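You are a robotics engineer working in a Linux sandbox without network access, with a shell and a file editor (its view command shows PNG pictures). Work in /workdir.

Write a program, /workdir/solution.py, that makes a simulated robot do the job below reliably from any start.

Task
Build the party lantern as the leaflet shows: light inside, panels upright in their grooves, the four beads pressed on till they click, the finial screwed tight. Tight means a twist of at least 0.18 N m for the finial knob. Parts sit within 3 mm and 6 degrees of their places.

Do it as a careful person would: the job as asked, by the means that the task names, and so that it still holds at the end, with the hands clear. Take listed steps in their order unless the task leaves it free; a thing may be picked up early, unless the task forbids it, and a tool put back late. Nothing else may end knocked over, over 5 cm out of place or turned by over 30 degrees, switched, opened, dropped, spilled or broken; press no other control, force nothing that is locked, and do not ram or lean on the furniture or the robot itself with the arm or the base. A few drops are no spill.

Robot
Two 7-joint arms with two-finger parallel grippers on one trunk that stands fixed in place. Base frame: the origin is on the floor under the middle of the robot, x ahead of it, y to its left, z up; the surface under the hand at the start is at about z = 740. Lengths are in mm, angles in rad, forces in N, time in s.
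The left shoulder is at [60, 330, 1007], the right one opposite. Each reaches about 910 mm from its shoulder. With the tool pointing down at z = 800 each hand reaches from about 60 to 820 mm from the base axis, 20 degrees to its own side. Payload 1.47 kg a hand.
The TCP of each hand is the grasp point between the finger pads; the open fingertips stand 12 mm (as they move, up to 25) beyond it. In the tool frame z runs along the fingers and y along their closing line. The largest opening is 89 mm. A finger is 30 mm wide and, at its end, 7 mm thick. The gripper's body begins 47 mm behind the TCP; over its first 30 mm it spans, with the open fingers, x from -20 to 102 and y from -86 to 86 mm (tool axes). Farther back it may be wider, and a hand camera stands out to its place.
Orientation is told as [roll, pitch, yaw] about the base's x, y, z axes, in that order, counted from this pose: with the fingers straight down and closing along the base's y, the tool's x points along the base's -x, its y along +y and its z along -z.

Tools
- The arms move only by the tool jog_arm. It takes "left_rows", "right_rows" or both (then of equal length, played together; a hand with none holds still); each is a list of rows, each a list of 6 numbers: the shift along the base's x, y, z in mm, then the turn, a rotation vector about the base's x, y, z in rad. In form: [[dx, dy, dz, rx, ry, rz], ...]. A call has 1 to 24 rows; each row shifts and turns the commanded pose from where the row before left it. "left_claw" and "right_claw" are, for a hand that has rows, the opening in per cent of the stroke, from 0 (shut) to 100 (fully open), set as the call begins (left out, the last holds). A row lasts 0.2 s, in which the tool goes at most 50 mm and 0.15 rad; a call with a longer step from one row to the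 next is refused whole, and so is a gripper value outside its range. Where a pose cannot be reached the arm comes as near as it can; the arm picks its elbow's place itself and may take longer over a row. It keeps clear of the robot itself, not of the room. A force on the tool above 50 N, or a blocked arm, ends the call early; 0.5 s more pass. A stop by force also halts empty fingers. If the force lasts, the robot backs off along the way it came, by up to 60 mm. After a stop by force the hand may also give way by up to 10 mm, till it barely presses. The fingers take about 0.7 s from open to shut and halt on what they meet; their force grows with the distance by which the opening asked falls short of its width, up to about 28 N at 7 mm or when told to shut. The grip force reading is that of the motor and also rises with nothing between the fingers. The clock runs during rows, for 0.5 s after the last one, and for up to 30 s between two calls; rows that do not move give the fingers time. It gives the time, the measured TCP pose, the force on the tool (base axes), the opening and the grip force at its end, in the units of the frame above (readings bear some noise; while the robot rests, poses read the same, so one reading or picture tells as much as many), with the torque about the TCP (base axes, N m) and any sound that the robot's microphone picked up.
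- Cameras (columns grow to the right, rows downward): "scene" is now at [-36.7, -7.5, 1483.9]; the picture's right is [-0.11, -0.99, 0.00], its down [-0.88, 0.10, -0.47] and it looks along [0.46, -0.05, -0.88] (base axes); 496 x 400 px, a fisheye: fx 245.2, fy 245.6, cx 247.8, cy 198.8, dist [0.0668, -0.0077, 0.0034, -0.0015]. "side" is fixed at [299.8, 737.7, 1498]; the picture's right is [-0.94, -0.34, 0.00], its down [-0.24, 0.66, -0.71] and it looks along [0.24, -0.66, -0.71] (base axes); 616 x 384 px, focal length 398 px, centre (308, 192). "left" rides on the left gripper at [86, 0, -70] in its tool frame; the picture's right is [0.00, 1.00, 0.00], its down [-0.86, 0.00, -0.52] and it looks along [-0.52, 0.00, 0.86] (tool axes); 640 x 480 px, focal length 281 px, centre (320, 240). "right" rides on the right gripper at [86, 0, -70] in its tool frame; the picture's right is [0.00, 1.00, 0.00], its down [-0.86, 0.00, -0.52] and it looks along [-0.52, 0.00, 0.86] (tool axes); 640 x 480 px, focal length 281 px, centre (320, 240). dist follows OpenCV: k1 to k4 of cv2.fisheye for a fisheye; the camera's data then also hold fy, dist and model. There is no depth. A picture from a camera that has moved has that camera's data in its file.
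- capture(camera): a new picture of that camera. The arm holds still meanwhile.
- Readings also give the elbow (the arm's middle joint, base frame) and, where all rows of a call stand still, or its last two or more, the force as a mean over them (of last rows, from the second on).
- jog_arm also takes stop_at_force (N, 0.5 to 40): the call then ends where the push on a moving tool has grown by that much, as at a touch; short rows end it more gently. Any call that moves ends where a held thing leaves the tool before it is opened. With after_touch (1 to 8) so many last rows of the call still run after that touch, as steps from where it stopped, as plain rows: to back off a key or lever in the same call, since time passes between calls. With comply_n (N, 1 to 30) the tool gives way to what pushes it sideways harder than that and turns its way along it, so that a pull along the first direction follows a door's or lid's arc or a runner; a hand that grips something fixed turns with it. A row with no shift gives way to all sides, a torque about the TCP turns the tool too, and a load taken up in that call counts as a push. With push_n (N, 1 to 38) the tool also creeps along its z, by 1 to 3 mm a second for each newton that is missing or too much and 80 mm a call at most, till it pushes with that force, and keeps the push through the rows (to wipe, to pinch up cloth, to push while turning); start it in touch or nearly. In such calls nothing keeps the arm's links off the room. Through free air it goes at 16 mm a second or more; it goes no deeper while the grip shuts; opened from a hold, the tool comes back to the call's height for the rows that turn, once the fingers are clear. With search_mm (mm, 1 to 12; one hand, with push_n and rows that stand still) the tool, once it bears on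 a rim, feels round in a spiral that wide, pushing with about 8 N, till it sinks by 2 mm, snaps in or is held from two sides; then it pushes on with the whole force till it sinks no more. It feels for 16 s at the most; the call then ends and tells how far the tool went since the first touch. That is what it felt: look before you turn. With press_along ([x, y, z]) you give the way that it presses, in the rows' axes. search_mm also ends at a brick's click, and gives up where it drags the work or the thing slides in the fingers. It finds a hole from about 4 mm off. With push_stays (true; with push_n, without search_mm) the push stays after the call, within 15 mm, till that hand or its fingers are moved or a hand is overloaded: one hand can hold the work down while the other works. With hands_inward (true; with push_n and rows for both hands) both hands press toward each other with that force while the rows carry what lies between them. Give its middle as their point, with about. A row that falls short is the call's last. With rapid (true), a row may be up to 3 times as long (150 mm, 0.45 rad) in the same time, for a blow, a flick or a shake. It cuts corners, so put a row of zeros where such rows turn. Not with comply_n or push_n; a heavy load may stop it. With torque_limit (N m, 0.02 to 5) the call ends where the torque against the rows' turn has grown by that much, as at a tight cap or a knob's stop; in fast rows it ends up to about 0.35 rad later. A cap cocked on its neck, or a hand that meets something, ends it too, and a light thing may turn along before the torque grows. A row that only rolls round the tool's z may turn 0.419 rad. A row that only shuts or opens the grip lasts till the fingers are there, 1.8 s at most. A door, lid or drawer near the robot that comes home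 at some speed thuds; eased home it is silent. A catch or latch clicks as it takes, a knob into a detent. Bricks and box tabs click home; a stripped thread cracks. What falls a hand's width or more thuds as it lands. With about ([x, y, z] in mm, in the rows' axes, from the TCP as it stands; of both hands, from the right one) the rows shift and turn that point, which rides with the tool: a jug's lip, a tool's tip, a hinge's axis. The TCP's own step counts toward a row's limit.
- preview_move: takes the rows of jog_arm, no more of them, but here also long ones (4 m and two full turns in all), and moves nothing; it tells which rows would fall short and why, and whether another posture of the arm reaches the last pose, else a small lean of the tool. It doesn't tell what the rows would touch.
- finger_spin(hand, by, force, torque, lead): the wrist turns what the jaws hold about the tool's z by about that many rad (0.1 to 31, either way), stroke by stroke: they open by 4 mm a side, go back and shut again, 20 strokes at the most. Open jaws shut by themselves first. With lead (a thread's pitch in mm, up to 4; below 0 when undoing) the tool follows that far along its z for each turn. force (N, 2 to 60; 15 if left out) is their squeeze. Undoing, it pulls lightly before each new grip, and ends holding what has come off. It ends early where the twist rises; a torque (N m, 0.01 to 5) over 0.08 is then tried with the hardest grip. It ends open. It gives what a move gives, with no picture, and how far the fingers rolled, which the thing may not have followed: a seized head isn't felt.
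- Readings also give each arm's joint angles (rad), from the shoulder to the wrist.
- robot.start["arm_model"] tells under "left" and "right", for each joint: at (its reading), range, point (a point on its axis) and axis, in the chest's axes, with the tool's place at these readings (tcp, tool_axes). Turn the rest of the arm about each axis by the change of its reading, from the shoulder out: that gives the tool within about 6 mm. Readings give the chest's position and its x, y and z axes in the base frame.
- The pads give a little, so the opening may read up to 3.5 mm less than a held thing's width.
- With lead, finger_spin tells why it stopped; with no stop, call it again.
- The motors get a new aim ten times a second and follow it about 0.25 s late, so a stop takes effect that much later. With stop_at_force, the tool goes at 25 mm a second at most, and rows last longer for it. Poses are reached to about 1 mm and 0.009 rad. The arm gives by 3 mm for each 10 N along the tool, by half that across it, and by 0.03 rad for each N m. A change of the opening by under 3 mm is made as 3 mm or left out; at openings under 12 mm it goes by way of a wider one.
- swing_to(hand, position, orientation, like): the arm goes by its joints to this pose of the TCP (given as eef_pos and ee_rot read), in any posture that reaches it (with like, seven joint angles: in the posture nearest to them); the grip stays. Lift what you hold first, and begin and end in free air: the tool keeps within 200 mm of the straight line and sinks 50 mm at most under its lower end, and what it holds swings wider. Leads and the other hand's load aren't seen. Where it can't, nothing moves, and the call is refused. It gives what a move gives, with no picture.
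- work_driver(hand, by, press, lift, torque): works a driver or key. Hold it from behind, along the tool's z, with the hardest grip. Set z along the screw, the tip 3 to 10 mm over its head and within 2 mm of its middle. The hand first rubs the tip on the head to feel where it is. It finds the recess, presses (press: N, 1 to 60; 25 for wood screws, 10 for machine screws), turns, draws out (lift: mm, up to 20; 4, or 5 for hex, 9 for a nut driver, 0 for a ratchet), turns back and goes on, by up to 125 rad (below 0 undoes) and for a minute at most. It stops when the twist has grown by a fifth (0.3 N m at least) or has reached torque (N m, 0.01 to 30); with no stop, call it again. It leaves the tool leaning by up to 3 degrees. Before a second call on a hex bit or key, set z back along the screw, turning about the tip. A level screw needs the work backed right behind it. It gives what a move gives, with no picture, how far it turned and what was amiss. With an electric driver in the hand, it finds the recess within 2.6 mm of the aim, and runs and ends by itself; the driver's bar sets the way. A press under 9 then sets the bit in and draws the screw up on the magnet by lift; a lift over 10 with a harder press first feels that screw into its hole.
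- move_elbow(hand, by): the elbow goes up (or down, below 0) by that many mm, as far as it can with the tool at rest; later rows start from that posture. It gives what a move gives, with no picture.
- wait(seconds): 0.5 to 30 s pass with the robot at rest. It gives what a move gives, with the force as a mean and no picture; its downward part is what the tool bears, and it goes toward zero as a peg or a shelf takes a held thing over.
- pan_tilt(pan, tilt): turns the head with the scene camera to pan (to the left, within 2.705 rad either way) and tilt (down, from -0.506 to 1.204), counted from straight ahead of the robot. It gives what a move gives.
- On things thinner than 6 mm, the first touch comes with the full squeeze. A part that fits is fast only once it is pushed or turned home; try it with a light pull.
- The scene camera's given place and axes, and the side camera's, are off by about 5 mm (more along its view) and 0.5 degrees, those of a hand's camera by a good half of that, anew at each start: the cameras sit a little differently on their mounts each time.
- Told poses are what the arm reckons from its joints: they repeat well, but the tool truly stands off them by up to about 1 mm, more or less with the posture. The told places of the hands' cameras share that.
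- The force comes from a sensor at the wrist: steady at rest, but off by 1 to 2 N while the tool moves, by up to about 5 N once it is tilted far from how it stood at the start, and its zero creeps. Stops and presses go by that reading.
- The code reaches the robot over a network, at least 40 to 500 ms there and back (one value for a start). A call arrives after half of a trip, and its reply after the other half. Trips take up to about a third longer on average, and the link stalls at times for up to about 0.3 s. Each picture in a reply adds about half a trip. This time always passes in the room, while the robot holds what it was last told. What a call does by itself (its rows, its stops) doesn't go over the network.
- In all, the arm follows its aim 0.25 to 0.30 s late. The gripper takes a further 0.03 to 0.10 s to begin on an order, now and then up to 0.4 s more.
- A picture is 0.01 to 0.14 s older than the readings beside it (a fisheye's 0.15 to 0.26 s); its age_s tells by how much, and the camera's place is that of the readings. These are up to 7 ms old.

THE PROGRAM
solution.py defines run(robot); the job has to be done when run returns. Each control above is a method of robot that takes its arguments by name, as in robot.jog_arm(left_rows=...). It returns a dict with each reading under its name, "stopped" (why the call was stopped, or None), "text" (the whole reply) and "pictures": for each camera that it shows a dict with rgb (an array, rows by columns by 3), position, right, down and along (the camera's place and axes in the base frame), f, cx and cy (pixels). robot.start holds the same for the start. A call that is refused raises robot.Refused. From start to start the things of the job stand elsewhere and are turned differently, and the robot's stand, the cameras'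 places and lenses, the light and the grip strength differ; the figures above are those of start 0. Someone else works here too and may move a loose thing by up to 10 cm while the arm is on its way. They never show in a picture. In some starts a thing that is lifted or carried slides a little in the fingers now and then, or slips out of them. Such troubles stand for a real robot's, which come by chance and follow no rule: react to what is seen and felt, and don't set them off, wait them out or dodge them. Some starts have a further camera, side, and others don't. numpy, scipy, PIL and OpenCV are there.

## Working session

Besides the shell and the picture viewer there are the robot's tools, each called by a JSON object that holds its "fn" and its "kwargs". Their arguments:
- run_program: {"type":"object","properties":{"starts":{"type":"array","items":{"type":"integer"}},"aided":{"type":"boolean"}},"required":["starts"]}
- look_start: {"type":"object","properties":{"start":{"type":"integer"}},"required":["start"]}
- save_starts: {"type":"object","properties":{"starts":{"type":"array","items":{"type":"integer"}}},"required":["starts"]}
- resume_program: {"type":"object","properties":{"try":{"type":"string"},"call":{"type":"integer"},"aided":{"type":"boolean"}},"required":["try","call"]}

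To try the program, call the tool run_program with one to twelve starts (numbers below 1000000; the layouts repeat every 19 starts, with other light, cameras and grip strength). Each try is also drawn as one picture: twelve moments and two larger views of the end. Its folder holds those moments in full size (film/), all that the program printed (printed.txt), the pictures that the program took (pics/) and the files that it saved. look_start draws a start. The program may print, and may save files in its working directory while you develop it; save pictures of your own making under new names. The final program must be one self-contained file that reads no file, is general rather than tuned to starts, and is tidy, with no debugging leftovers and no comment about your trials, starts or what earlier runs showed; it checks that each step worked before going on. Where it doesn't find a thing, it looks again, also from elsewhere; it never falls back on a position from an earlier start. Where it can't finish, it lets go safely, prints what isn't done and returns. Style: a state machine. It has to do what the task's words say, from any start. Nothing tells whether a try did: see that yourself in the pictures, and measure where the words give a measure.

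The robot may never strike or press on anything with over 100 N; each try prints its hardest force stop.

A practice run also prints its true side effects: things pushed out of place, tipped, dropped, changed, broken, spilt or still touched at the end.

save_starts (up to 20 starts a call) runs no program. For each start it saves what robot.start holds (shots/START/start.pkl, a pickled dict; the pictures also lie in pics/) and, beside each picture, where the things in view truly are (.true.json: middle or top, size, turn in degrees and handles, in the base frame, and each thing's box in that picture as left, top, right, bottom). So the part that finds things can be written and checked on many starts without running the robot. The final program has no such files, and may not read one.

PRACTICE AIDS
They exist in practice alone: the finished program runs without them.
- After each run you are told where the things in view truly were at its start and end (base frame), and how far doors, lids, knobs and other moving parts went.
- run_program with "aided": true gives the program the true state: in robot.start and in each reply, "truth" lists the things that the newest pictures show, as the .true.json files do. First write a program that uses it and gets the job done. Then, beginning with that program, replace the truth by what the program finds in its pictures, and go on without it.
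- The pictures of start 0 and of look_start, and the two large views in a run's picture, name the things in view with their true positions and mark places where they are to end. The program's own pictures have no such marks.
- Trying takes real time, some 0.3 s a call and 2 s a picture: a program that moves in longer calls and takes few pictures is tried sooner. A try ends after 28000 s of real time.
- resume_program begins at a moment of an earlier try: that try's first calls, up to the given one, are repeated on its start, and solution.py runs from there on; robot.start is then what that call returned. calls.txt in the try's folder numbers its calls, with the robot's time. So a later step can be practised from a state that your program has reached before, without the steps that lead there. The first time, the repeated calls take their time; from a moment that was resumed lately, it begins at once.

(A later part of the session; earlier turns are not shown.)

```bash
cd /workdir; cat src/e_arm.py src/f_scene.py
```

```text
# ------------------------------------------------------------------ the arms

class Trouble(Exception):
    """Something did not go as planned."""


def camera_of(shot):
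    left, _, right = np.linalg.svd(np.c_[shot["right"], shot["down"], shot["along"]])
    return pose(shot["position"], left @ right)


def lean_of(tool):
    """The turn that takes straight down to the tool's z."""
    return rotation_onto(-Z, tool[:3, 2])


class Arm:
    """One arm with its gripper and camera.  tool is the measured pose and aim the commanded one."""

    WRIST, OFFSET, UPPER, LOWER = 247.0, 76.0, 298.0, 351.0     # lengths of its links
    FOLDED, SPAN = 145.0, 644.0                                 # from the shoulder to the forearm's end
    EASY = (0.05, -0.72, -0.44, 2.23, -0.28, 1.58)              # its joints when parked, but for the last
    PACE, SPIN = 45.0, 0.14                                     # the longest row
    GRAIN = np.array([0.55] * 3 + [0.006] * 3)                  # how nearly a pose can be reached

    def __init__(self, robot, side):
        self.robot, self.side, self.sign = robot, side, 1 if side == "left" else -1
        self.shoulder = np.array([60.0, 330.0 * self.sign, 1007.0])
        self.load, self.clicked = [], False     # load: the held shape, with its pose in the tool's frame
        self.mount = MOUNT
        told = camera_of(robot.start["pictures"][side]) @ inverse(MOUNT)
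        self.offset = told[:3, 3] - robot.start[f"{side}_eef_pos"]      # from the readings to the camera's places
        self.read(robot.start)
        self.aim = self.tool

    def read(self, reply):
        axes = Rotation.from_euler("xyz", reply[f"{self.side}_ee_rot"]).as_matrix() @ DOWN
        self.tool = pose(reply[f"{self.side}_eef_pos"] + self.offset, axes)
        self.opening = float(reply[f"{self.side}_opening"])
        self.force = np.array(reply[f"{self.side}_wrist_force"], float)
        self.torque = np.array(reply[f"{self.side}_ft_torque"], float)
        first, *_, last = self.sign * np.array(reply[f"{self.side}_joint angles"])
        self.twist = last + wrap(self.twist_of(self.tool) - last)
        self.wound = abs(first + self.bearing(self.tool)) > 1.6     # the shoulder creeps round from move to move
        self.stopped, self.text = reply.get("stopped"), reply.get("text", "")
        self.listen(reply)

    def listen(self, reply):
        self.clicked |= any(sound in str(reply.get("heard")) for sound in ("snap", "click"))

    def picture(self, shot):
        return Picture(shot, camera_of(shot) @ inverse(MOUNT), self.mount, self.opening)

    def look(self):
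        reply = self.robot.capture(camera=self.side)
        picture = self.picture(reply["pictures"][self.side])
        self.listen(reply)
        self.offset = self.offset + 0.2 * np.clip(picture.tool[:3, 3] - self.tool[:3, 3], -0.5, 0.5)
        self.tool = picture.tool
        return picture

    # ---- what the arm can reach

    def pivot(self, tool):
        """Where the forearm ends, counted from the shoulder."""
        axis = tool[:3, 2]
        wrist = tool[:3, 3] - self.WRIST * axis - self.shoulder
        return wrist - self.OFFSET * unit(wrist - (wrist @ axis) * axis)

    def span(self, tool):
        return float(np.linalg.norm(self.pivot(tool)))

    def forearm(self, tool):
        """The forearm's pose, with the elbow up."""
        pivot = self.pivot(tool)
        span = np.linalg.norm(pivot)
        bend = math.acos(np.clip((span ** 2 + self.LOWER ** 2 - self.UPPER ** 2) / (2 * span * self.LOWER), -1, 1))
        along = turn(unit(np.cross(-pivot, Z)) * bend) @ -pivot
        return pose(self.shoulder + pivot, turn(rotation_onto(Z, along)))

    def bearing(self, tool):
        x, y, _ = tool[:3, 3] - self.WRIST * tool[:3, 2] - self.shoulder
        return math.atan2(y, x)

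    def twist_of(self, tool):
        """The roll of the wrist, 0 with the camera away from the shoulder; it ends short of a half turn."""
        return wrap(yaw_of(tool[:3, :3] @ DOWN) - self.bearing(tool) - HALF)

    def posed(self, position, twist, lean=np.zeros(3)):
        yaw = twist + HALF + self.bearing(pose(position, turn(lean) @ DOWN))
        return pose(position, turn(lean) @ turn(Z * yaw) @ DOWN)

    def parking(self):
        """A pose out of the way."""
        return self.posed(np.array([300.0, 500.0 * self.sign, 1090.0]), np.clip(self.twist, -2, 2))

    def within_reach(self, tool):
        """The pose, drawn in toward the shoulder as far as need be."""
        for _ in range(100):
            if self.span(tool) <= self.SPAN:
                break
            tool = shifted(tool, -4 * heading(self.bearing(tool)))
        return tool

    def strain(self, tool):
        """How awkward a pose is; infinite if it is out of reach."""
        span, twist = self.span(tool), self.twist_of(tool)
        if not self.FOLDED < span <= self.SPAN:
            return math.inf
        return float(2 * ramp(span, 590, self.SPAN) ** 2 + 2 * ramp(span, 220, 100) + 4 * ramp(abs(twist), 2.0, 3.0)
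                     + 0.15 * abs(twist - self.twist) + 3 * np.linalg.norm(lean_of(tool))
                     + 8 * ramp(-self.sign * tool[1, 3], 80, 480))

    def sweep(self, start, goal, twist, count=None):
        """Poses from start, where the wrist has this twist, to goal, without rolling through its stop."""
        first = np.r_[start[:3, 3], twist + wrap(self.twist_of(start) - twist), lean_of(start)]
        change = np.r_[goal[:3, 3], self.twist_of(goal), lean_of(goal)] - first
        if count is None:
            roll = change[3] + wrap(self.bearing(goal) - self.bearing(start))
            angle = np.linalg.norm(np.r_[roll, change[4:]])
            count = math.ceil(max(np.linalg.norm(change[:3]) / self.PACE, angle / self.SPIN, 0.9) * 1.1)
        return [self.posed(v[:3], v[3], v[4:]) for v in first + np.arange(1, count + 1)[:, None] / count * change]

    def can_follow(self, way):
        rows = [step_between(a, b).tolist() for a, b in zip([self.aim, *way], way)]
        return "fall short" not in self.robot.preview_move(**{f"{self.side}_rows": rows})["text"]

    # ---- moving

    def jog(self, rows, opening=None, **options):
        if opening is not None:
            options[f"{self.side}_claw"] = min(100.0, 100.0 * opening / STROKE)
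        self.read(self.robot.jog_arm(**{f"{self.side}_rows": [list(map(float, row)) for row in rows]}, **options))
        for row in rows:
            self.aim = nudged(self.aim, row)
        off = step_between(self.aim, self.tool)
        self.aim = nudged(self.aim, off * (np.abs(off) > 3 * self.GRAIN))
        if self.stopped or "push_n" in options:
            self.aim = self.tool

    def follow(self, way, opening=None, **options):
        """Takes the tool through the poses; a repeated pose is a pause.  Gives whether it was stopped."""
        rows = []
        for a, b in zip([self.aim, *way], way):
            step = step_between(a, b)
            count = math.ceil(max(np.linalg.norm(step[:3]) / 49, np.linalg.norm(step[3:]) / 0.148, 0.9))
            rows += [step / count] * count
        for first in range(0, len(rows), 24):
            self.jog(rows[first:first + 24], opening, **options)
            if self.stopped:
                return True
        return False

    def move(self, way, opening=None):
        """Follows a way through free air and makes sure of its last pose."""
        for part in (way, way[-1:]):
            if self.follow(part, opening):
                raise Trouble(f"the {self.side} arm was stopped: {self.stopped}")
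            distance, angle = gap_between(self.tool, way[-1])
            if distance < 2.5 and angle < 0.02:
                return
        if distance > 6 or angle > 0.06:
            raise Trouble(f"the {self.side} arm fell short of its pose")

    def swing_to_parking(self):
        """Goes to the parking pose by the joints, which undoes what they have crept."""
        goal = self.parking()
        self.read(self.robot.swing_to(hand=self.side, position=goal[:3, 3].tolist(),
                                      orientation=[0.0, 0.0, float(yaw_of(goal[:3, :3] @ DOWN))],
                                      like=[*self.EASY, float(self.sign * self.twist_of(goal) + 0.33)]))
        self.aim = self.tool

    def rise(self, opening=None):
        """Lifts the hand off the work."""
        goal = self.within_reach(raised(self.aim, 55))
        self.follow([raised(self.aim, 15), goal], opening)
        if gap_between(self.tool, goal)[0] > 4:         # a push leaves the aim deeper than the tool
            self.follow([goal])

    def settle(self, held, goal, slack):
        """Trims the tool's pose till the held part is at the goal."""
        for _ in range(4):
            error = step_between(self.tool @ held, goal)
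            error *= np.abs(error) > self.GRAIN * (1, 1, 3, 1, 1, 1) * slack
            if not error.any():
                return
            self.follow([nudged(self.aim @ held, error) @ inverse(held)])

    def lower(self, depth, force, careful=()):
        """Goes straight down till it touches, slowly at the end and around the careful depths."""
        depths, done = [], 0.0
        while done < depth:
            ahead = min(d - done for d in (*careful, depth) if d + 4 > done)
            done = min(depth, done + np.clip(ahead - 6, 2, 40))
            depths.append(done)
        return self.follow([raised(self.aim, -d) for d in depths], stop_at_force=force)

    def creep(self, depth, force):
        """Goes straight down till it touches, so slowly that it hardly presses harder than that."""
        return self.follow([raised(self.aim, -d) for d in np.arange(1, max(depth, 1) + 1)], stop_at_force=force)

    def press(self, force, seconds, **options):
        """Pushes straight down with this force."""
        self.jog(np.zeros((round(seconds / 0.2), 6)), push_n=force, press_along=[0, 0, -1], **options)

    def set_fingers(self, opening):
        self.jog(np.zeros((1, 6)), opening)

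    def spin(self, angle, **options):
        self.read(self.robot.finger_spin(hand=self.side, by=angle, **options))
        self.aim = self.tool


# ------------------------------------------------------------------ the scene

Sighting = namedtuple("Sighting", "colour kind fit")


class Thing:
    """A loose part; it is sure once its height and tilt are known well enough to take it."""

    def __init__(self, kind, at, sure):
        self.kind, self.pose, self.sure = kind, at, sure
        self.failed = []        # the arms and tool poses with which it could not be taken

    @property
    def middle(self):
        return apply(self.pose, self.kind.shape.middle)


def grid(centre, radius, step=4.0):
    """Level points around a centre, at the mat's height."""
    offsets = np.mgrid[-radius:radius + 1:step, -radius:radius + 1:step].reshape(2, -1).T
    offsets = offsets[np.hypot(*offsets.T) <= radius]
    return np.c_[offsets + centre[:2], np.full(len(offsets), MAT)]


class Scene:
    """Where the lantern, the loose parts and the things around them are."""

    SEEN, FOUND = 0.42, 0.5         # the support that confirms a known thing, and a new one

    def __init__(self):
        self.base, self.mat = upright((500, 0, MAT)), None
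        self.built, self.lantern = [], BASE.shape
        self.fixtures, self.loose = [], []

    def bodies(self, without=None):
        return ([(self.lantern, self.base), *self.fixtures]
                + [(thing.kind.shape, thing.pose) for thing in self.loose if thing is not without])

    def missing(self, kind):
        return kind.count > sum(item.kind is kind for item in self.built + self.loose)

    def add_to_lantern(self, step):
        self.built.append(step)
        self.lantern = joined([(BASE.shape, np.eye(4))] + [(kind.shape, place) for kind, place in self.built])

    # ---- the ground

    def beyond_mat(self, points):
        """How far the points lie outside the mat's outline; below 0 inside."""
        if self.mat is None:
            return np.full(len(points), -np.inf)
        over = np.abs(apply(inverse(self.mat), points)[:, :2] - MAT_MIDDLE) - MAT_HALF + MAT_CORNER
        return np.linalg.norm(np.maximum(over, 0), axis=1) + np.minimum(over.max(1), 0) - MAT_CORNER

    def ground(self, points, margin=0.0):
        return np.where(self.beyond_mat(points) < margin, MAT, TABLE)

    def headroom(self, shape, at, margin=0.0):
        points = apply(at, shape.wire)
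        return float((points[:, 2] - self.ground(points, margin)).min())

    def spots(self, centre, radius):
        """Points on the mat and the table around a centre."""
        spots = grid(centre, radius)
        spots[:, 2] = self.ground(spots)
        return spots[self.beyond_mat(spots) < 220]

    def levels(self, point):
        """The heights that the ground may have under a point; near the mat's edge there are two."""
        return {float(self.ground(point[None], margin)[0]) for margin in (-12, 12)}

    @staticmethod
    def at_rest(kind, at, level):
        """The nearest pose in which the part stands or lies on level ground."""
        middle, ups = apply(at, kind.shape.middle), []
        for rest, _ in kind.rests:
            for twin in kind.twins(at) if kind.period else [kind.twins(at)[0]]:
                ups.append((rotation_onto(twin[:3, :3] @ rest[2, :3], Z), twin))
        lean, twin = min(ups, key=lambda item: np.linalg.norm(item[0]))
        at = pose(middle, turn(lean) @ twin[:3, :3]) @ pose(-kind.shape.middle)
        return raised(at, level - apply(at, kind.shape.corners)[:, 2].min())

    def stands_on_mat(self, kind, at):
        return (tilt_of(at) < 0.01 and abs(at[2, 3] - MAT) < 1.5
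                and self.beyond_mat(apply(at, kind.shape.corners)).max() < 0)

    def has_room(self, shape, at):
        """Whether no known body takes up this place."""
        inner = apply(at, [centre for centre, _ in shape.balls])
        return all(clearance(shape, at, other, there, 1.0) > -3 and other.distance(apply(inverse(there), inner), 1.0) > 0
                   for other, there in self.bodies() if other not in HOLDERS.values())

    # ---- finding and following things

    def fit_resting(self, kind, guess, pictures, others):
        """Fits a loose part, level on the ground unless the pictures speak against that."""
        free = Fit(kind.shape, guess, pictures, [5, 5, 4, 0.2, 0.2, 0.2], others)
        if 0.3 < free.support < 0.75:
            free = Fit(kind.shape, free.pose, pictures, [5, 5, 4, 0.2, 0.2, 0.2], others)
        rests = [(Fit(kind.shape, self.at_rest(kind, at, level), pictures, [4, 4, 0.3, 0.002, 0.002, 0.2], others), level)
                 for at in (guess, free.pose) for level in self.levels(apply(at, kind.shape.middle))]
        flat, level = max(rests, key=lambda item: item[0].support)
        free.support -= 0.06 + 0.1 * max(0.0, -0.7 - self.headroom(kind.shape, free.pose, -6))
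        if flat.support < free.support:
            return free
        flat.pose = self.at_rest(kind, flat.pose, level)
        return flat

    def identify(self, kind, guess, pictures, others, evidence):
        """The best fit near a guess, with how well the colours agree with it and its kind."""
        if kind not in KNOBS:
            fit = self.fit_resting(kind, guess, pictures, others)
            return Sighting(evidence.score(kind, fit.pose)[0], kind, fit)
        middle = apply(guess, kind.shape.middle)
        patches = Patches(evidence, middle)
        guesses = [(knob, patches.centred(knob.shape, at)) for knob in KNOBS for at in knob.ways_to_lie(middle)]
        guesses.sort(key=lambda item: -patches.compare(item[0].shape, item[1])[0])
        fits = [(knob, self.fit_resting(knob, at, pictures, others)) for knob, at in [(kind, guess), *guesses[:4]]]
        return max((Sighting(patches.compare(knob.shape, fit.pose)[0], knob, fit) for knob, fit in fits),
                   key=lambda seen: seen.colour + seen.fit.support)

    def sightings(self, kind, pictures, spots, thing=None):
        """Parts of the kind on the spots, and where the thing was last, the surest first."""
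        others = self.bodies(thing)
        evidence = Evidence(pictures, others)
        guesses = evidence.search(kind, spots, 0.35, 2 if thing else kind.count + 4) + ([thing.pose] if thing else [])
        found = [self.identify(kind, guess, pictures, others, evidence) for guess in guesses]
        for g, s in zip(guesses, found): note("candidate", s.kind.name, g, s.fit.pose, s.fit.support, s.fit.count, s.colour)  #dev
        return sorted((seen for seen in found if seen.fit.support > self.SEEN and seen.colour > 0.35
                       and seen.fit.count > 20), key=lambda seen: -seen.fit.support - 0.5 * seen.colour)

    def find(self, kinds, pictures, spots):
        """Adds missing parts that the pictures show."""
        for sought in kinds:
            for _, kind, fit in self.sightings(sought, pictures, spots) if self.missing(sought) else ():
                if fit.support > self.FOUND and self.missing(kind) and self.has_room(kind.shape, fit.pose):
                    sure = fit.support > 0.65 and self.stands_on_mat(kind, fit.pose)
                    self.loose.append(Thing(kind, fit.pose, sure))
                    note("found", kind.name, fit.pose, fit.support)  #dev

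    def find_lantern(self, pictures, radius, held=()):
        """Seeks the lantern around its last place by the widest part on its top."""
        kind, place = [(BASE, np.eye(4)), *(step for step in self.built if step.kind in (FRAME, LARGE_ROOF))][-1]
        others, spots = [*self.bodies()[1:], *held], grid(self.base[:3, 3], radius) + place[:3, 3]
        fits = [Fit(self.lantern, BASE.nearest(at @ inverse(place), self.base), pictures,
                    [8, 8, 4, 0.01, 0.01, 0.1], others, reaches=(12, 8, 5, 3, 2))
                for at in Evidence(pictures, others).search(kind, spots, 0.2, 4)]
        note("find lantern", *[item for fit in fits for item in (fit.pose, fit.support)])  #dev
        best = max(fits, key=lambda fit: fit.support, default=None)
        if best is None or best.support < self.FOUND:
            return False
        self.base = upright((*best.pose[:2, 3], MAT), yaw_of(best.pose))
        return True

    def find_store(self, pictures):
        """Finds the rows of posts and panels, which also tell where the mat lies."""
        others = self.bodies()
        spots = grid(self.base[:3, 3], 420, 6.0)
        fits = [Fit(STORE.shape, guess, pictures, [6, 6, 0.5, 0.002, 0.002, 0.04], others)
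                for guess in Evidence(pictures, others).search(STORE, spots, most=3)]
        note("store", *[item for fit in fits for item in (fit.pose, fit.support)])  #dev
        best = max(fits, key=lambda fit: fit.support, default=None)
        if best is None or best.support < 0.35:
            return False
        self.mat = upright((*best.pose[:2, 3], MAT), yaw_of(best.pose))
        self.fixtures += [(HOLDERS[kind], self.mat @ place) for kind, place in STORED]
        self.loose += [Thing(kind, self.mat @ place, True) for kind, place in STORED]
        return True

    def find_leaflet(self, pictures):
        spots = grid(self.base[:3, 3], 480, 8.0) + Z * (TABLE - MAT)
        for at in Evidence(pictures, self.bodies()).search(LEAFLET, spots, 0.55, 1):
            self.fixtures.append((LEAFLET.shape, at))
            note("leaflet", at)  #dev

    def track(self, thing, picture):
        """Follows a loose part into a new picture; gives the support for it being still about there."""
        fit = Fit(thing.kind.shape, thing.pose, [picture], [3, 3, 0.4, 0.001, 0.001, 0.1], self.bodies(thing))
        note("track", thing.kind.name, fit.pose, fit.support, fit.count, "moved", apart(fit.pose, thing.pose))  #dev
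        if fit.support > self.SEEN:
            thing.pose = raised(fit.pose, thing.pose[2, 3] - fit.pose[2, 3])
        return fit.support

    def fit_held(self, kind, held, picture, carried):
        """Fits a part in the fingers; once carried it may have slid there, and a long one may have swung."""
        tool, others, long = picture.tool, self.bodies(), kind in (POST, PANEL)

        def fitted(guess, swing):
            spread = [1, 0.4, 1, 0.004, swing if long else 1e-4, 0.004]
            return Fit(kind.shape, guess, [picture], spread, others, tool[:3, :3], (5, 4, 3, 2))

        still = fitted(tool @ held, 0.005)
        note("held", inverse(tool) @ still.pose, still.support, still.level_support, still.count)  #dev
        if not carried or still.support + still.level_support > 1.45:
            return still
        slips = np.mgrid[-3:3.1, -10:40, -0.48:0.49:0.015] if long else np.mgrid[-1:1.1, -4:13, 0:1]
        slips = slips.reshape(3, -1).T      # across, down and swing
        pivot = tool @ pose(Z * (tip_reach(picture.opening) - 10))
        poses = np.tile(pivot, (len(slips), 1, 1))
        poses[:, :3, :3] = tool[:3, :3] @ Rotation.from_rotvec(slips[:, 2:] * Y).as_matrix()
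        poses[:, :3, 3] += slips[:, :2] @ (unit(np.cross(tool[:3, 1], Z)), -Z)
        poses = poses @ inverse(pivot) @ tool @ held
        scores = level_scores(picture, kind.shape, still.pose, [*others, *picture.hand()], poses)
        upward = 0.04 * np.maximum(-slips[:, 1], 0)
        scores -= np.abs(slips) @ (0.02, 0.003, 0.25) + upward
        fits = [(0.0, still)]
        for straight in [True] * 3 + [False] * 12 * long:
            index = np.where(straight & (np.abs(slips[:, 2]) > 1e-6), -2, scores).argmax()
            doubt = upward[index] + (0.12 if straight else 0.22)
            fits.append((doubt, fitted(poses[index], 0.005 if straight else 0.02)))
            scores[(np.abs(slips - slips[index]) < (4, 2.5, 0.03)).all(1)] = -1
        best = max(fits, key=lambda item: item[1].support + item[1].level_support - item[0])[1]
        if best is not still: note("slid", inverse(tool) @ best.pose, best.support, best.level_support, best.count)  #dev
        return best

    def track_lantern(self, pictures, held=()):
        guess = upright((*self.base[:2, 3], MAT), yaw_of(self.base))
        fit = Fit(self.lantern, guess, pictures, [2, 2, 0.6, 0.002, 0.002, 0.02], [*self.bodies()[1:], *held],
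                  reaches=(6, 4, 3, 2))
        note("lantern", fit.pose, fit.support, fit.count)  #dev
        if fit.support > self.SEEN:
            self.base = fit.pose
        return fit.support > self.SEEN


class Obstacles:
    """Bodies to keep clear of."""

    def __init__(self, bodies):
        self.bodies = bodies
        corners = [apply(at, shape.corners) for shape, at in bodies]
        self.lows, self.highs = np.array([c.min(0) for c in corners]), np.array([c.max(0) for c in corners])

    def room(self, bodies, limit):
        """How near the bodies come to any obstacle, up to limit."""
        least = limit
        for shape, at in bodies:
            corners = apply(at, shape.corners)
            near = ((self.lows < corners.max(0) + limit) & (self.highs > corners.min(0) - limit)).all(1)
            for index in np.flatnonzero(near):
                least = min(least, clearance(shape, at, *self.bodies[index], limit))
        return least
```

```bash
cd /workdir; cat src/g_plan.py
```

```text
# ------------------------------------------------------------------ planning

GAP = 14.0          # how much wider than a part the fingers open
HOVER = 8.0         # a part is lined up this far above the lantern's top

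Hold = namedtuple("Hold", "cost lean tool")         # tool is the tool's pose in the part's frame
End = namedtuple("End", "cost part lift")           # a part's pose, left or reached by a straight lift
Plan = namedtuple("Plan", "arm seen hold pick put seats")       # seen: the part's pose when it was planned


@functools.lru_cache(maxsize=None)
def holds_of(kind):
    """The ways to hold a kind of part; the first has the tool on the part's axis."""
    grip, holds = GRIPS[kind], []
    fingers, rest = hand_shapes(round(grip.width + 3))
    for lean in np.radians([0, 10, 20, 30] + [45, 60, 70, 80, 90] * (len(kind.rests) > 1)):
        pads = [(edge, bite) for edge in (0, 4, 8) for bite in (grip.bite, 5)]
        if not lean:
            pads = [(edge, grip.bite) for edge in ((0,) if kind.period else (0, -8, 8))]
        for side in (1, -1) if lean else (1,):
            axes = turn(Y * side * lean) @ DOWN
            for touch in np.array(grip.touches, float):
                for edge, bite in pads:
                    tool = pose(touch + axes @ (side * edge, 0, bite - tip_reach(grip.width)), axes)
                    cost = 0.05 * abs(edge) + 0.1 * (grip.bite - bite) + np.abs(touch - grip.touches[0]) @ (0.02, 0, 0.07)
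                    if (clearance(fingers, tool, kind.shape, np.eye(4), 2) > 0.7
                            and clearance(rest, tool, kind.shape, np.eye(4), 5) > 3):
                        holds.append(Hold(cost, lean, tool))
    return holds


class Planner:
    """Chooses an arm and a hold for a part, and ways through the air."""

    def __init__(self, scene, arms):
        self.scene, self.arms, self.working = scene, arms, None

    def hand_over_to(self, arm):
        """Makes this the working arm, once the other one is out of the way."""
        for other in self.arms:
            if other is not arm:
                self.park(other)
        if arm.wound and not arm.load:
            self.park(arm)
        self.working = arm

    def park(self, arm):
        if apart(arm.tool, arm.parking()) > 20 or arm.wound:
            self.working = arm
            if arm.follow(self.route(arm, arm.parking(), arm.opening)):
                raise Trouble(f"the {arm.side} arm was stopped: {arm.stopped}")
            arm.swing_to_parking()

    def obstacles(self, without=None):
        return Obstacles(self.scene.bodies(without))

    def crowding(self, arm, tool, width, obstacles):
        """How cramped the hand is on its way straight down to this pose; infinite if it has no room."""
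        fingers, rest = hand_shapes(round(width + GAP))
        if (self.scene.headroom(hand_shapes(round(width))[0], tool, 1.5) < 0.6
                or self.scene.headroom(fingers, tool, 1.5) < 0.6 or self.scene.headroom(rest, tool, 3) < 6):
            return math.inf
        way = [raised(tool, height) for height in (0, 15, 35, 70)]
        near = obstacles.room([(fingers, at) for at in way], 7)
        if near < 0.6:
            return math.inf
        far = obstacles.room([(rest, at) for at in way] + [(FOREARM, arm.forearm(tool))], 15)
        return math.inf if far < 4 else float(3 * ramp(near, 7, 0) + 3 * ramp(far, 15, 3))

    @staticmethod
    def ranked(arm, hold, ends):
        """The ends that the arm reaches with this hold, the easiest first, as (cost, end)."""
        costs = [(end.cost + arm.strain(end.part @ hold.tool), end) for end in ends
                 if arm.span(raised(end.part, end.lift) @ hold.tool) <= arm.SPAN]
        return sorted((item for item in costs if item[0] < math.inf), key=lambda item: item[0])

    def easiest(self, arm, hold, ranked, width, obstacles, banned):
        best = (math.inf, None)
        for cost, end in ranked:
            tool = end.part @ hold.tool
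            if cost >= best[0]:
                break
            if not any(other is arm and np.less(gap_between(tool, at), (40, 0.2)).all() for other, at in banned):
                best = min(best, (cost + self.crowding(arm, tool, width, obstacles), end), key=lambda item: item[0])
        return best

    def transfer(self, thing, holds, puts, seats):
        """The easiest plan that takes the thing to one of puts(hold), or None."""
        kind, obstacles, queue, banned = thing.kind, self.obstacles(thing), [], list(thing.failed)
        top, width = apply(thing.pose, kind.shape.corners)[:, 2].max(), GRIPS[kind].width
        fingers = hand_shapes(round(width + GAP))[0]
        skews = (0.0, 0.2, -0.2, 0.4, -0.4) if kind in KNOBS and tilt_of(thing.pose) > 1 else (0.0,)
        twins = [(8 * abs(skew), upright(thing.middle, skew) @ shifted(twin, -thing.middle))    # the fingers square it
                 for twin in kind.twins(thing.pose) if abs(twin[2, 1]) < 0.6 for skew in skews]
        for hold in holds:
            picks = [End(cost, twin, max(45.0, top + 20 - apply(twin @ hold.tool, fingers.corners)[:, 2].min()))
                     for cost, twin in twins if (twin @ hold.tool)[2, 2] < -0.4]
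            for arm in self.arms:
                ends = [self.ranked(arm, hold, picks)]
                ends.append(self.ranked(arm, hold, puts(hold)) if ends[0] else [])
                if all(ends):
                    own = hold._replace(cost=hold.cost + 0.5 * (arm is not self.working))
                    queue.append((own.cost + ends[0][0][0] + ends[1][0][0], len(queue), arm, own, ends, None))
        heapq.heapify(queue)
        while queue and len(banned) < 20:
            cost, order, arm, hold, ends, plan = heapq.heappop(queue)
            if plan is None:
                pick = self.easiest(arm, hold, ends[0], width, obstacles, banned)
                put = self.easiest(arm, hold, ends[1], width, obstacles, banned) if pick[1] else pick
                if put[1]:
                    plan = Plan(arm, thing.pose, hold, pick[1], put[1], seats)
                    heapq.heappush(queue, (hold.cost + pick[0] + put[0], order, arm, hold, ends, plan))
                continue
            self.hand_over_to(arm)
            beyond = self.beyond_reach(plan)
            note("plan", kind.name, arm.side, cost, "lean", math.degrees(hold.lean), hold.cost, plan.pick.part @ hold.tool, plan.put.part @ hold.tool, "ok" if beyond is None else "no")  #dev
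            if beyond is None:
                return plan
            banned.append((arm, beyond))
            queue = [item[:5] + (None,) for item in queue] + [(cost, order, arm, hold, ends, None)]
            heapq.heapify(queue)
        return None

    @staticmethod
    def beyond_reach(plan):
        """Asks the robot; gives the first of the plan's two tool poses that it can't reach."""
        arm, way = plan.arm, []
        at, twist = arm.aim, arm.twist
        for end in (plan.pick, plan.put):
            tool = end.part @ plan.hold.tool
            hover = raised(tool, end.lift)
            level = max(at[2, 3], hover[2, 3])
            sweep = arm.sweep(raised(at, level - at[2, 3]), raised(hover, level - hover[2, 3]), twist, 6)
            way += [*map(arm.within_reach, sweep), hover, tool, hover]
            if not arm.can_follow(way):
                return tool
            at, twist = hover, arm.twist_of(hover)
        return None

    def free_spots(self, thing, most=5):
        """Roomy places on the mat, well apart from each other, each with a cost for being near the table's edge."""
        scene, obstacles = self.scene, self.obstacles(thing)
        spots = grid(apply(scene.mat, (*MAT_MIDDLE, 0)), 400, 25.0)
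        room = -scene.beyond_mat(spots) + 10
        for low, high in zip(obstacles.lows, obstacles.highs):
            outside = np.maximum(low - spots, spots - high)[:, :2].clip(0)
            room = np.minimum(room, np.linalg.norm(outside, axis=1))
        costs = 2 * ramp(apply(inverse(scene.mat), spots)[:, 0], MAT_MIDDLE[0], MAT_MIDDLE[0] - MAT_HALF[0])
        worth = np.minimum(room, 90) - 0.03 * np.linalg.norm(spots - thing.middle, axis=1) - 15 * costs
        chosen = []
        for index in np.argsort(-worth):
            if (len(chosen) < most and room[index] > thing.kind.shape.high[0] + 20
                    and all(np.linalg.norm(spots[index] - spot) > 70 for _, spot in chosen)):
                chosen.append((costs[index], spots[index]))
        return chosen

    def set_downs(self, kind, hold, spots, poses):
        """Ends that leave the part on one of the spots, turned as one of the poses; both come with costs."""
        fingers, ends = hand_shapes(round(GRIPS[kind].width))[0], []
        for cost, at in poses:
            foot = apply(at, kind.shape.corners)[:, 2].min()
            drop = max(0.0, foot + 1.5 - apply(at @ hold.tool, fingers.corners)[:, 2].min())
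            if drop < 5 and (at @ hold.tool)[2, 2] < -0.4:
                ends += [End(cost + risk + 0.3 * drop, upright(spot + Z * (drop - foot), yaw) @ at, 40.0)
                         for risk, spot in spots for yaw in np.arange(0, FULL, FULL / 12)]
        return ends

    def to_lantern(self, thing, place):
        kind, scene = thing.kind, self.scene
        lift = scene.lantern.high[2] + HOVER - place[2, 3]
        ends = [End(0.0, twin, lift) for twin in kind.twins(scene.base @ place)]
        holds = [hold for hold in holds_of(kind) if hold.lean < (0.8 if kind is POST else 0.55)]
        return self.transfer(thing, holds[:1] if kind is FINIAL else holds, lambda hold: ends, True)

    def to_its_foot(self, thing):
        """Stands the part on a free spot; a squat one rights itself from a slant."""
        kind, spots = thing.kind, self.free_spots(thing)
        slants = (0.0,) if kind.period else (0.0, 0.17, -0.17, 0.32, -0.32, 0.47, -0.47)
        poses = [(5 * abs(slant), pose(axes=turn(Y * slant))) for slant in slants]
        return self.transfer(thing, holds_of(kind), lambda hold: self.set_downs(kind, hold, spots, poses), False)

    def to_a_better_place(self, thing):
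        """Lays the part on a free spot as it lies now, but turned another way."""
        kind, spots = thing.kind, self.free_spots(thing)
        poses = [(0.0, pose(axes=turn(Y * side * QUARTER))) for side in (1, -1)]
        return self.transfer(thing, holds_of(kind), lambda hold: self.set_downs(kind, hold, spots, poses), False)

    def pull(self):
        """An arm and a shift of the lantern that bring its top well into reach, or None if there is no need."""
        scene, others = self.scene, Obstacles(self.scene.bodies()[1:])
        top = raised(scene.base @ STEPS[-1].place, 2 * HOVER) @ holds_of(FINIAL)[0].tool
        arm = min(self.arms, key=lambda arm: arm.span(top))
        if arm.span(top) < arm.SPAN - 10:
            return None
        ways = [-heading(arm.bearing(top) + skew) for skew in (0, 0.4, -0.4, 0.8, -0.8)]
        shifts = [way * next((d for d in range(10, 150, 5) if arm.span(shifted(top, way * d)) < arm.SPAN - 24), 150)
                  for way in ways]
        return arm, min(shifts, key=lambda shift: np.linalg.norm(shift)
                        - 4 * others.room([(scene.lantern, shifted(scene.base, shift))], 10))

    def tips_at(self, point):
        """An arm and a pose with its shut fingertips at the point, as upright as the reach allows."""
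        options = []
        for arm in self.arms:
            outward = unit((point - arm.shoulder) * (1, 1, 0))
            for lean in (np.cross(outward, Z) * angle for angle in np.radians([0, 5, 10, 15, 20, 30])):
                tool = arm.posed(point + turn(lean) @ Z * tip_reach(0), np.clip(arm.twist, -2, 2), lean)
                options.append((arm.strain(tool) + 25 * np.linalg.norm(lean) + (arm is not self.working), arm, tool))
        return min(options, key=lambda option: option[0])[1:]

    def route(self, arm, goal, opening):
        """A way up, across and down to the goal; a long one passes higher than the lantern's top."""
        other = next(other for other in self.arms if other is not arm)
        obstacles = Obstacles(self.scene.bodies() + [(PALM, other.tool), (FOREARM, other.forearm(other.tool))])
        carried = [*arm.load, *((shape, np.eye(4)) for shape in hand_shapes(round(opening)))]
        start = arm.aim
        floor = MAT + (self.scene.lantern.high[2] if apart(start, goal) > 130 else 15)
        wanted = 18 if apart(start, goal) > 20 or gap_between(start, goal)[1] > 0.3 else 4

        def room(tool):
            bodies = [(shape, tool @ at) for shape, at in carried]
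            above = min(apply(at, shape.corners)[:, 2].min() for shape, at in bodies) - floor
            return above if above < wanted else obstacles.room(bodies + [(FOREARM, arm.forearm(tool))], 20)

        for level in np.arange(max(start[2, 3], goal[2, 3]), 1250, 20):
            first, last = (raised(at, level - at[2, 3]) for at in (start, goal))
            across = [arm.within_reach(at) for at in [first, *arm.sweep(first, last, arm.twist)]]
            if all(room(at) >= wanted for at in across[::-1]):
                rises, sinks = (int(level - at[2, 3] > 3) for at in (start, goal))
                return across[:1] * (2 * rises) + across[1:] + across[-1:] * sinks + [goal]
        raise Trouble(f"the {arm.side} arm has no free way")

    def view(self, arm, point, height, twist):
        """A pose from which the arm's camera sees the point well, at least this high above it."""
        tool = arm.posed(point + Z * height, twist)
        obstacles, hand = self.obstacles(), hand_shapes(round(STROKE))
        for extra in range(0, 300, 15):
            at = arm.within_reach(shifted(tool, Z * extra + tool[:3, 0] * (0.45 * (height + extra) - 55)))
            if obstacles.room([(shape, at) for shape in hand], 25) >= 25:
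                break
        return at
```

```bash
cd /workdir; sed -n 1,300p src/h_build.py
```

```text
# ------------------------------------------------------------------ the state machine

class Builder:
    """Each state is a method that does its share of the work and gives the next state."""

    TRIES = 14          # for each part
    HOME = 2.5          # how near a part has to be to its place
    TWIST = 0.25        # N m, for the finial

    def __init__(self, robot):
        self.robot, self.scene = robot, Scene()
        self.arms = [Arm(robot, "left"), Arm(robot, "right")]
        self.planner = Planner(self.scene, self.arms)
        self.state, self.todo, self.tries = "begin", list(STEPS), 0
        self.unmeasured, self.views = list(self.arms), []
        self.thing = self.plan = self.lost_at = None
        self.afterwards, self.doubts, self.pulls, self.tight = None, [], 0, False

    def run(self):
        while self.state:
            mark(self)  #dev
            try:
                self.state = getattr(self, self.state)()
            except (Trouble, self.robot.Refused) as trouble:
                print(f"{self.state}: {trouble}")
                note("TROUBLE", trouble)  #dev
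                self.tries += 1
                ending = {"give_up": "finish", "finish": None}
                self.state = ending.get(self.state, "recover" if self.tries < self.TRIES + 4 else "give_up")
        left = [f"{name} ({count})" for name, count in Counter(step.kind.name for step in self.todo).items()]
        print("Not done: " + ", ".join(left + self.doubts) if left + self.doubts else "The lantern is built.")

    # ---- helpers

    @property
    def arm(self):
        return self.planner.working

    @property
    def step(self):
        return self.todo[0]

    @property
    def width(self):
        return GRIPS[self.thing.kind].width

    @property
    def held(self):
        """The held part's pose in the tool's frame, or None."""
        return self.plan.arm.load[0][1] if self.plan and self.plan.arm.load else None

    @held.setter
    def held(self, at):
        self.plan.arm.load = [] if at is None else [(self.thing.kind.shape, at)]

    @property
    def clicked(self):
        return any(arm.clicked for arm in self.arms)

    def travel(self, arm, goal, opening=None):
        self.planner.hand_over_to(arm)
        arm.move(self.planner.route(arm, goal, max(arm.opening, opening or 0)), opening)

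    def look_at(self, point, height, twist=None, arm=None):
        if arm is None:
            arm = min((arm for arm in self.arms if not arm.load),
                      key=lambda a: np.linalg.norm(point - a.shoulder) - 150 * (a is self.arm))
        if twist is None:
            twist = float(np.clip(arm.twist, -2, 2))
        self.travel(arm, self.planner.view(arm, point, height, twist), STROKE)
        return arm.look()

    def look_again(self, point, height):
        """Looks at the point from another side."""
        return self.look_at(point, height, self.arm.twist - math.copysign(1.6, self.arm.twist), self.arm)

    def seek(self, pictures, centre, radius):
        self.scene.find((LARGE_ROOF, FRAME, SMALL_ROOF, LIGHT, POST, PANEL, BEAD, FINIAL), pictures,
                        self.scene.spots(centre, radius))

    def lose(self, thing):
        self.lost_at = thing.middle
        self.scene.loose.remove(thing)
        return "choose"

    def holding(self):
        return abs(self.plan.arm.opening - self.width) < min(5.0, 0.6 * self.width)

    def expect_held(self):
        if not self.holding():
            raise Trouble(f"the {self.thing.kind.name} has left the fingers")

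    def see_held(self, carried=True):
        """Takes a picture, and measures in it how the part sits in the fingers."""
        self.expect_held()
        picture = self.arm.look()
        fit = self.scene.fit_held(self.thing.kind, self.held, picture, carried)
        if fit.support > 0.35:
            held, planned = inverse(picture.tool) @ fit.pose, inverse(self.plan.hold.tool)
            if fit.level_support < 0.3:
                held[[0, 2], 3] = self.held[[0, 2], 3]
            self.held = pose(held[:3, 3], planned[:3, :3]) if gap_between(held, planned)[1] < 0.02 else held
        return picture

    def sees_lantern(self, picture):
        """Measures where the lantern stands, which may have been pushed."""
        scene, held = self.scene, [(shape, picture.tool @ at) for shape, at in self.arm.load]
        return scene.track_lantern([picture], held) or (scene.find_lantern([picture], 130, held)
                                                        and scene.track_lantern([picture], held))

    def pick_pose(self):
        """The pose in which the part is to be taken, moved as it has been seen to move since the plan was made."""
        return self.thing.kind.nearest(self.thing.pose, self.plan.seen) @ inverse(self.plan.seen) @ self.plan.pick.part

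    def goal(self):
        """The pose in which the part is to be left."""
        if not self.plan.seats:
            return self.plan.put.part
        depth = RIMS[self.thing.kind][0]
        entry = self.scene.base @ raised(self.step.place, depth)
        return self.thing.kind.nearest(upright(entry[:3, 3] - Z * depth, yaw_of(entry)), self.plan.put.part)

    def short_by(self):
        """How far the held part is above its place."""
        return (self.plan.arm.tool @ self.held)[2, 3] - self.goal()[2, 3]

    def in_place(self, at):
        """Whether a pose is that of this step's part in the lantern."""
        kind = self.step.kind
        distance, angle = gap_between(kind.nearest(self.scene.base @ self.step.place, at), at)
        return distance < (5.0 if kind is FINIAL else self.HOME + 0.5) and angle < 0.07

    def left_at_place(self):
        """Whether the part has been let go at its place."""
        return (self.thing in self.scene.loose and self.plan is not None and self.plan.seats
                and apart(self.thing.pose, self.goal()) < 20)

    def let_go(self):
        """Opens the fingers and lifts them off the part."""
        arm, thing = self.arm, self.thing
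        thing.pose, thing.sure, self.held = arm.tool @ self.held, False, None
        self.scene.loose.append(thing)
        arm.set_fingers(self.width + GAP)
        arm.rise()

    # ---- states: finding

    def begin(self):
        """Finds the base in the first pictures, or else by looking over the table."""
        if self.scene.find_lantern([arm.picture(self.robot.start["pictures"][arm.side]) for arm in self.arms], 400):
            return "measure"
        self.afterwards = "measure"
        return "relocate"

    def relocate(self):
        """Looks for the lantern from above, further and further from its last place."""
        scene = self.scene
        for shift in ((0, 0), (-90, 90), (-90, -90), (60, 200), (60, -200), (-150, 300), (-150, -300)):
            point = np.r_[scene.base[:2, 3] + shift, MAT]
            if scene.find_lantern([self.look_at(point, scene.lantern.high[2] + 80)], 400):
                return self.afterwards
        self.tries += 3
        raise Trouble("the lantern is not in view")

    def measure(self):
        """Measures one arm's camera on the base, and has it look over its side of the kit."""
        scene, arm = self.scene, self.unmeasured[0]
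        views, side = [], math.copysign(1, arm.twist)
        for twist in (1.9, 0.3, -1.4):
            views.append(self.look_at(scene.base[:3, 3], 195, side * twist, arm))
        if not scene.find_lantern(views[-1:], 140):
            self.tries, self.afterwards = self.tries + 1, "choose"
            return "relocate"
        base, support = calibrate(views, scene.base)
        note("calibrated", arm.side, base, support, step_between(MOUNT, views[0].mount) * [1, 1, 1, 1e3, 1e3, 1e3])  #dev
        if support < 0.5:
            raise Trouble("the views of the base don't agree")
        scene.base, arm.mount = base, views[0].mount
        views += [self.look_at(base[:3, 3] + (-60, across * arm.sign, 0), 215, None, arm) for across in (200, 380)]
        self.views += views
        self.unmeasured.remove(arm)
        return "choose"

    def take_stock(self):
        """Finds the mat, the leaflet and the parts in the pictures taken so far."""
        scene = self.scene
        if not scene.find_store(self.views):
            self.views = [self.look_at(scene.base[:3, 3] + 230 * heading(self.tries + k * FULL / 6), 220)
                          for k in range(6)]
            raise Trouble("the posts and panels were not found")
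        scene.find_leaflet(self.views)
        self.seek(self.views, apply(scene.mat, (*MAT_MIDDLE, 0)), 520)
        self.views, self.tries = [], 0
        return "choose"

    def search(self):
        """Looks where a part was last seen and, if there is no other of its kind, all over the mat and around it."""
        scene, kind = self.scene, self.step.kind
        points = [apply(scene.mat, (*(MAT_MIDDLE + (x, y)), 0)) for x in (-130, 110) for y in range(-380, 381, 190)]
        point = np.r_[(self.arm.tool[:3, 3] if self.lost_at is None else self.lost_at)[:2], MAT]
        self.lost_at = None
        while True:
            pictures = []
            for look in (self.look_at, self.look_again):
                if scene.missing(kind):
                    pictures.append(look(point, 165))
                    self.seek(pictures, point, 260)
            if any(thing.kind is kind for thing in scene.loose):
                return "choose"
            if not points:
                self.tries += 4
                raise Trouble(f"the {kind.name} was not found")
            points.sort(key=lambda p: -np.linalg.norm(p - point))
            point = points.pop()

    def inspect(self):
        """Looks closely, from two sides, at a part that lies or leans."""
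        scene, thing = self.scene, self.thing
        point = np.r_[thing.middle[:2], MAT]
        pictures = [self.look_at(point, 90), self.look_again(point, 90)]
        found = scene.sightings(thing.kind, pictures, scene.spots(point, 24), thing)
        if not found:
            self.tries += 1
            return self.lose(thing)
        thing.kind, thing.pose, thing.sure = found[0].kind, found[0].fit.pose, True
        note("inspected", thing.kind.name, thing.pose, found[0].fit.support, found[0].colour, "headroom", scene.headroom(thing.kind.shape, thing.pose))  #dev
        done = thing.kind is self.step.kind and self.left_at_place() and self.in_place(thing.pose)
        return "tick_off" if done else "choose"

    def choose(self):
        """Picks a part for the next step, and plans how to move it."""
        if not self.todo or self.tries >= self.TRIES:
            return "give_up"
        if self.unmeasured or self.scene.mat is None:
            return "measure" if self.unmeasured else "take_stock"
        planner, place = self.planner, self.step.place
        if self.pulls < 3 and any(step.kind is FRAME for step in self.todo) and planner.pull():
            return "draw_near"
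        things = [thing for thing in self.scene.loose if thing.kind is self.step.kind]
        if not things or self.lost_at is not None:
            return "search"
        target = self.scene.base @ place
        things.sort(key=lambda t: (t is not self.thing, tilt_of(t.pose) > 0.5, abs(t.pose[0, 3] - target[0, 3])))
        for self.thing in things:
            if not self.thing.sure:
                return "inspect"
            self.plan = (planner.to_lantern(self.thing, place) or planner.to_its_foot(self.thing)
                         or planner.to_a_better_place(self.thing))
            if self.plan:
                return "approach"
        if any(thing.failed for thing in things):
            for thing in things:
                thing.failed.clear()
            return "choose"
        self.tries += 2
        raise Trouble(f"there is no way to take the {self.step.kind.name}")

    def draw_near(self):
        """Draws a base that stands too far away toward the robot, by the top of its nearest rod."""
        scene, self.pulls = self.scene, self.pulls + 1
        arm, shift = self.planner.pull()
        rod = max(((*rod, ROD_TOP - 19 + tip_reach(5)) for rod in RODS), key=lambda p: apply(scene.base, p) @ shift)
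        hover = arm.posed(apply(scene.base, rod) + Z * 45, math.copysign(QUARTER, arm.twist))
        self.travel(arm, hover, 24)
        if not self.sees_lantern(arm.look()) or apart(hover, pose(apply(scene.base, rod))) > 10:
            self.afterwards = "choose"
            return "relocate"
        arm.move([pose(apply(scene.base, rod) + Z * 45, hover[:3, :3])])
        if arm.lower(45, 6):
            raise Trouble("the fingers met something beside the rod")
        arm.set_fingers(0)
        start = arm.tool
        if arm.opening > 1.5:
            arm.follow([shifted(arm.aim, shift * share) for share in np.linspace(0.1, 1, 10)], stop_at_force=15)
        scene.base = shifted(scene.base, (arm.tool - start)[:3, 3] * (1, 1, 0))
        arm.set_fingers(24)
        arm.rise()
        self.afterwards = "choose"
        return "choose" if self.sees_lantern(arm.look()) else "relocate"

    # ---- states: taking

    def approach(self):
        """Goes above the part, and makes sure that it still is where it was."""
        plan, thing = self.plan, self.thing
        self.travel(plan.arm, raised(plan.pick.part, plan.pick.lift) @ plan.hold.tool, self.width + GAP)
        self.tries += 1
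        if self.scene.track(thing, self.arm.look()) < Scene.SEEN:
            return self.lose(thing)
        distance, angle = gap_between(self.pick_pose(), plan.pick.part)
        if distance > 4 or angle > 0.15:
            thing.sure = self.scene.stands_on_mat(thing.kind, thing.pose)
            return "choose"
        return "grasp"

    def grasp(self):
        """Feels down around the part, closes on it and lifts it."""
        arm, plan, thing = self.arm, self.plan, self.thing
```

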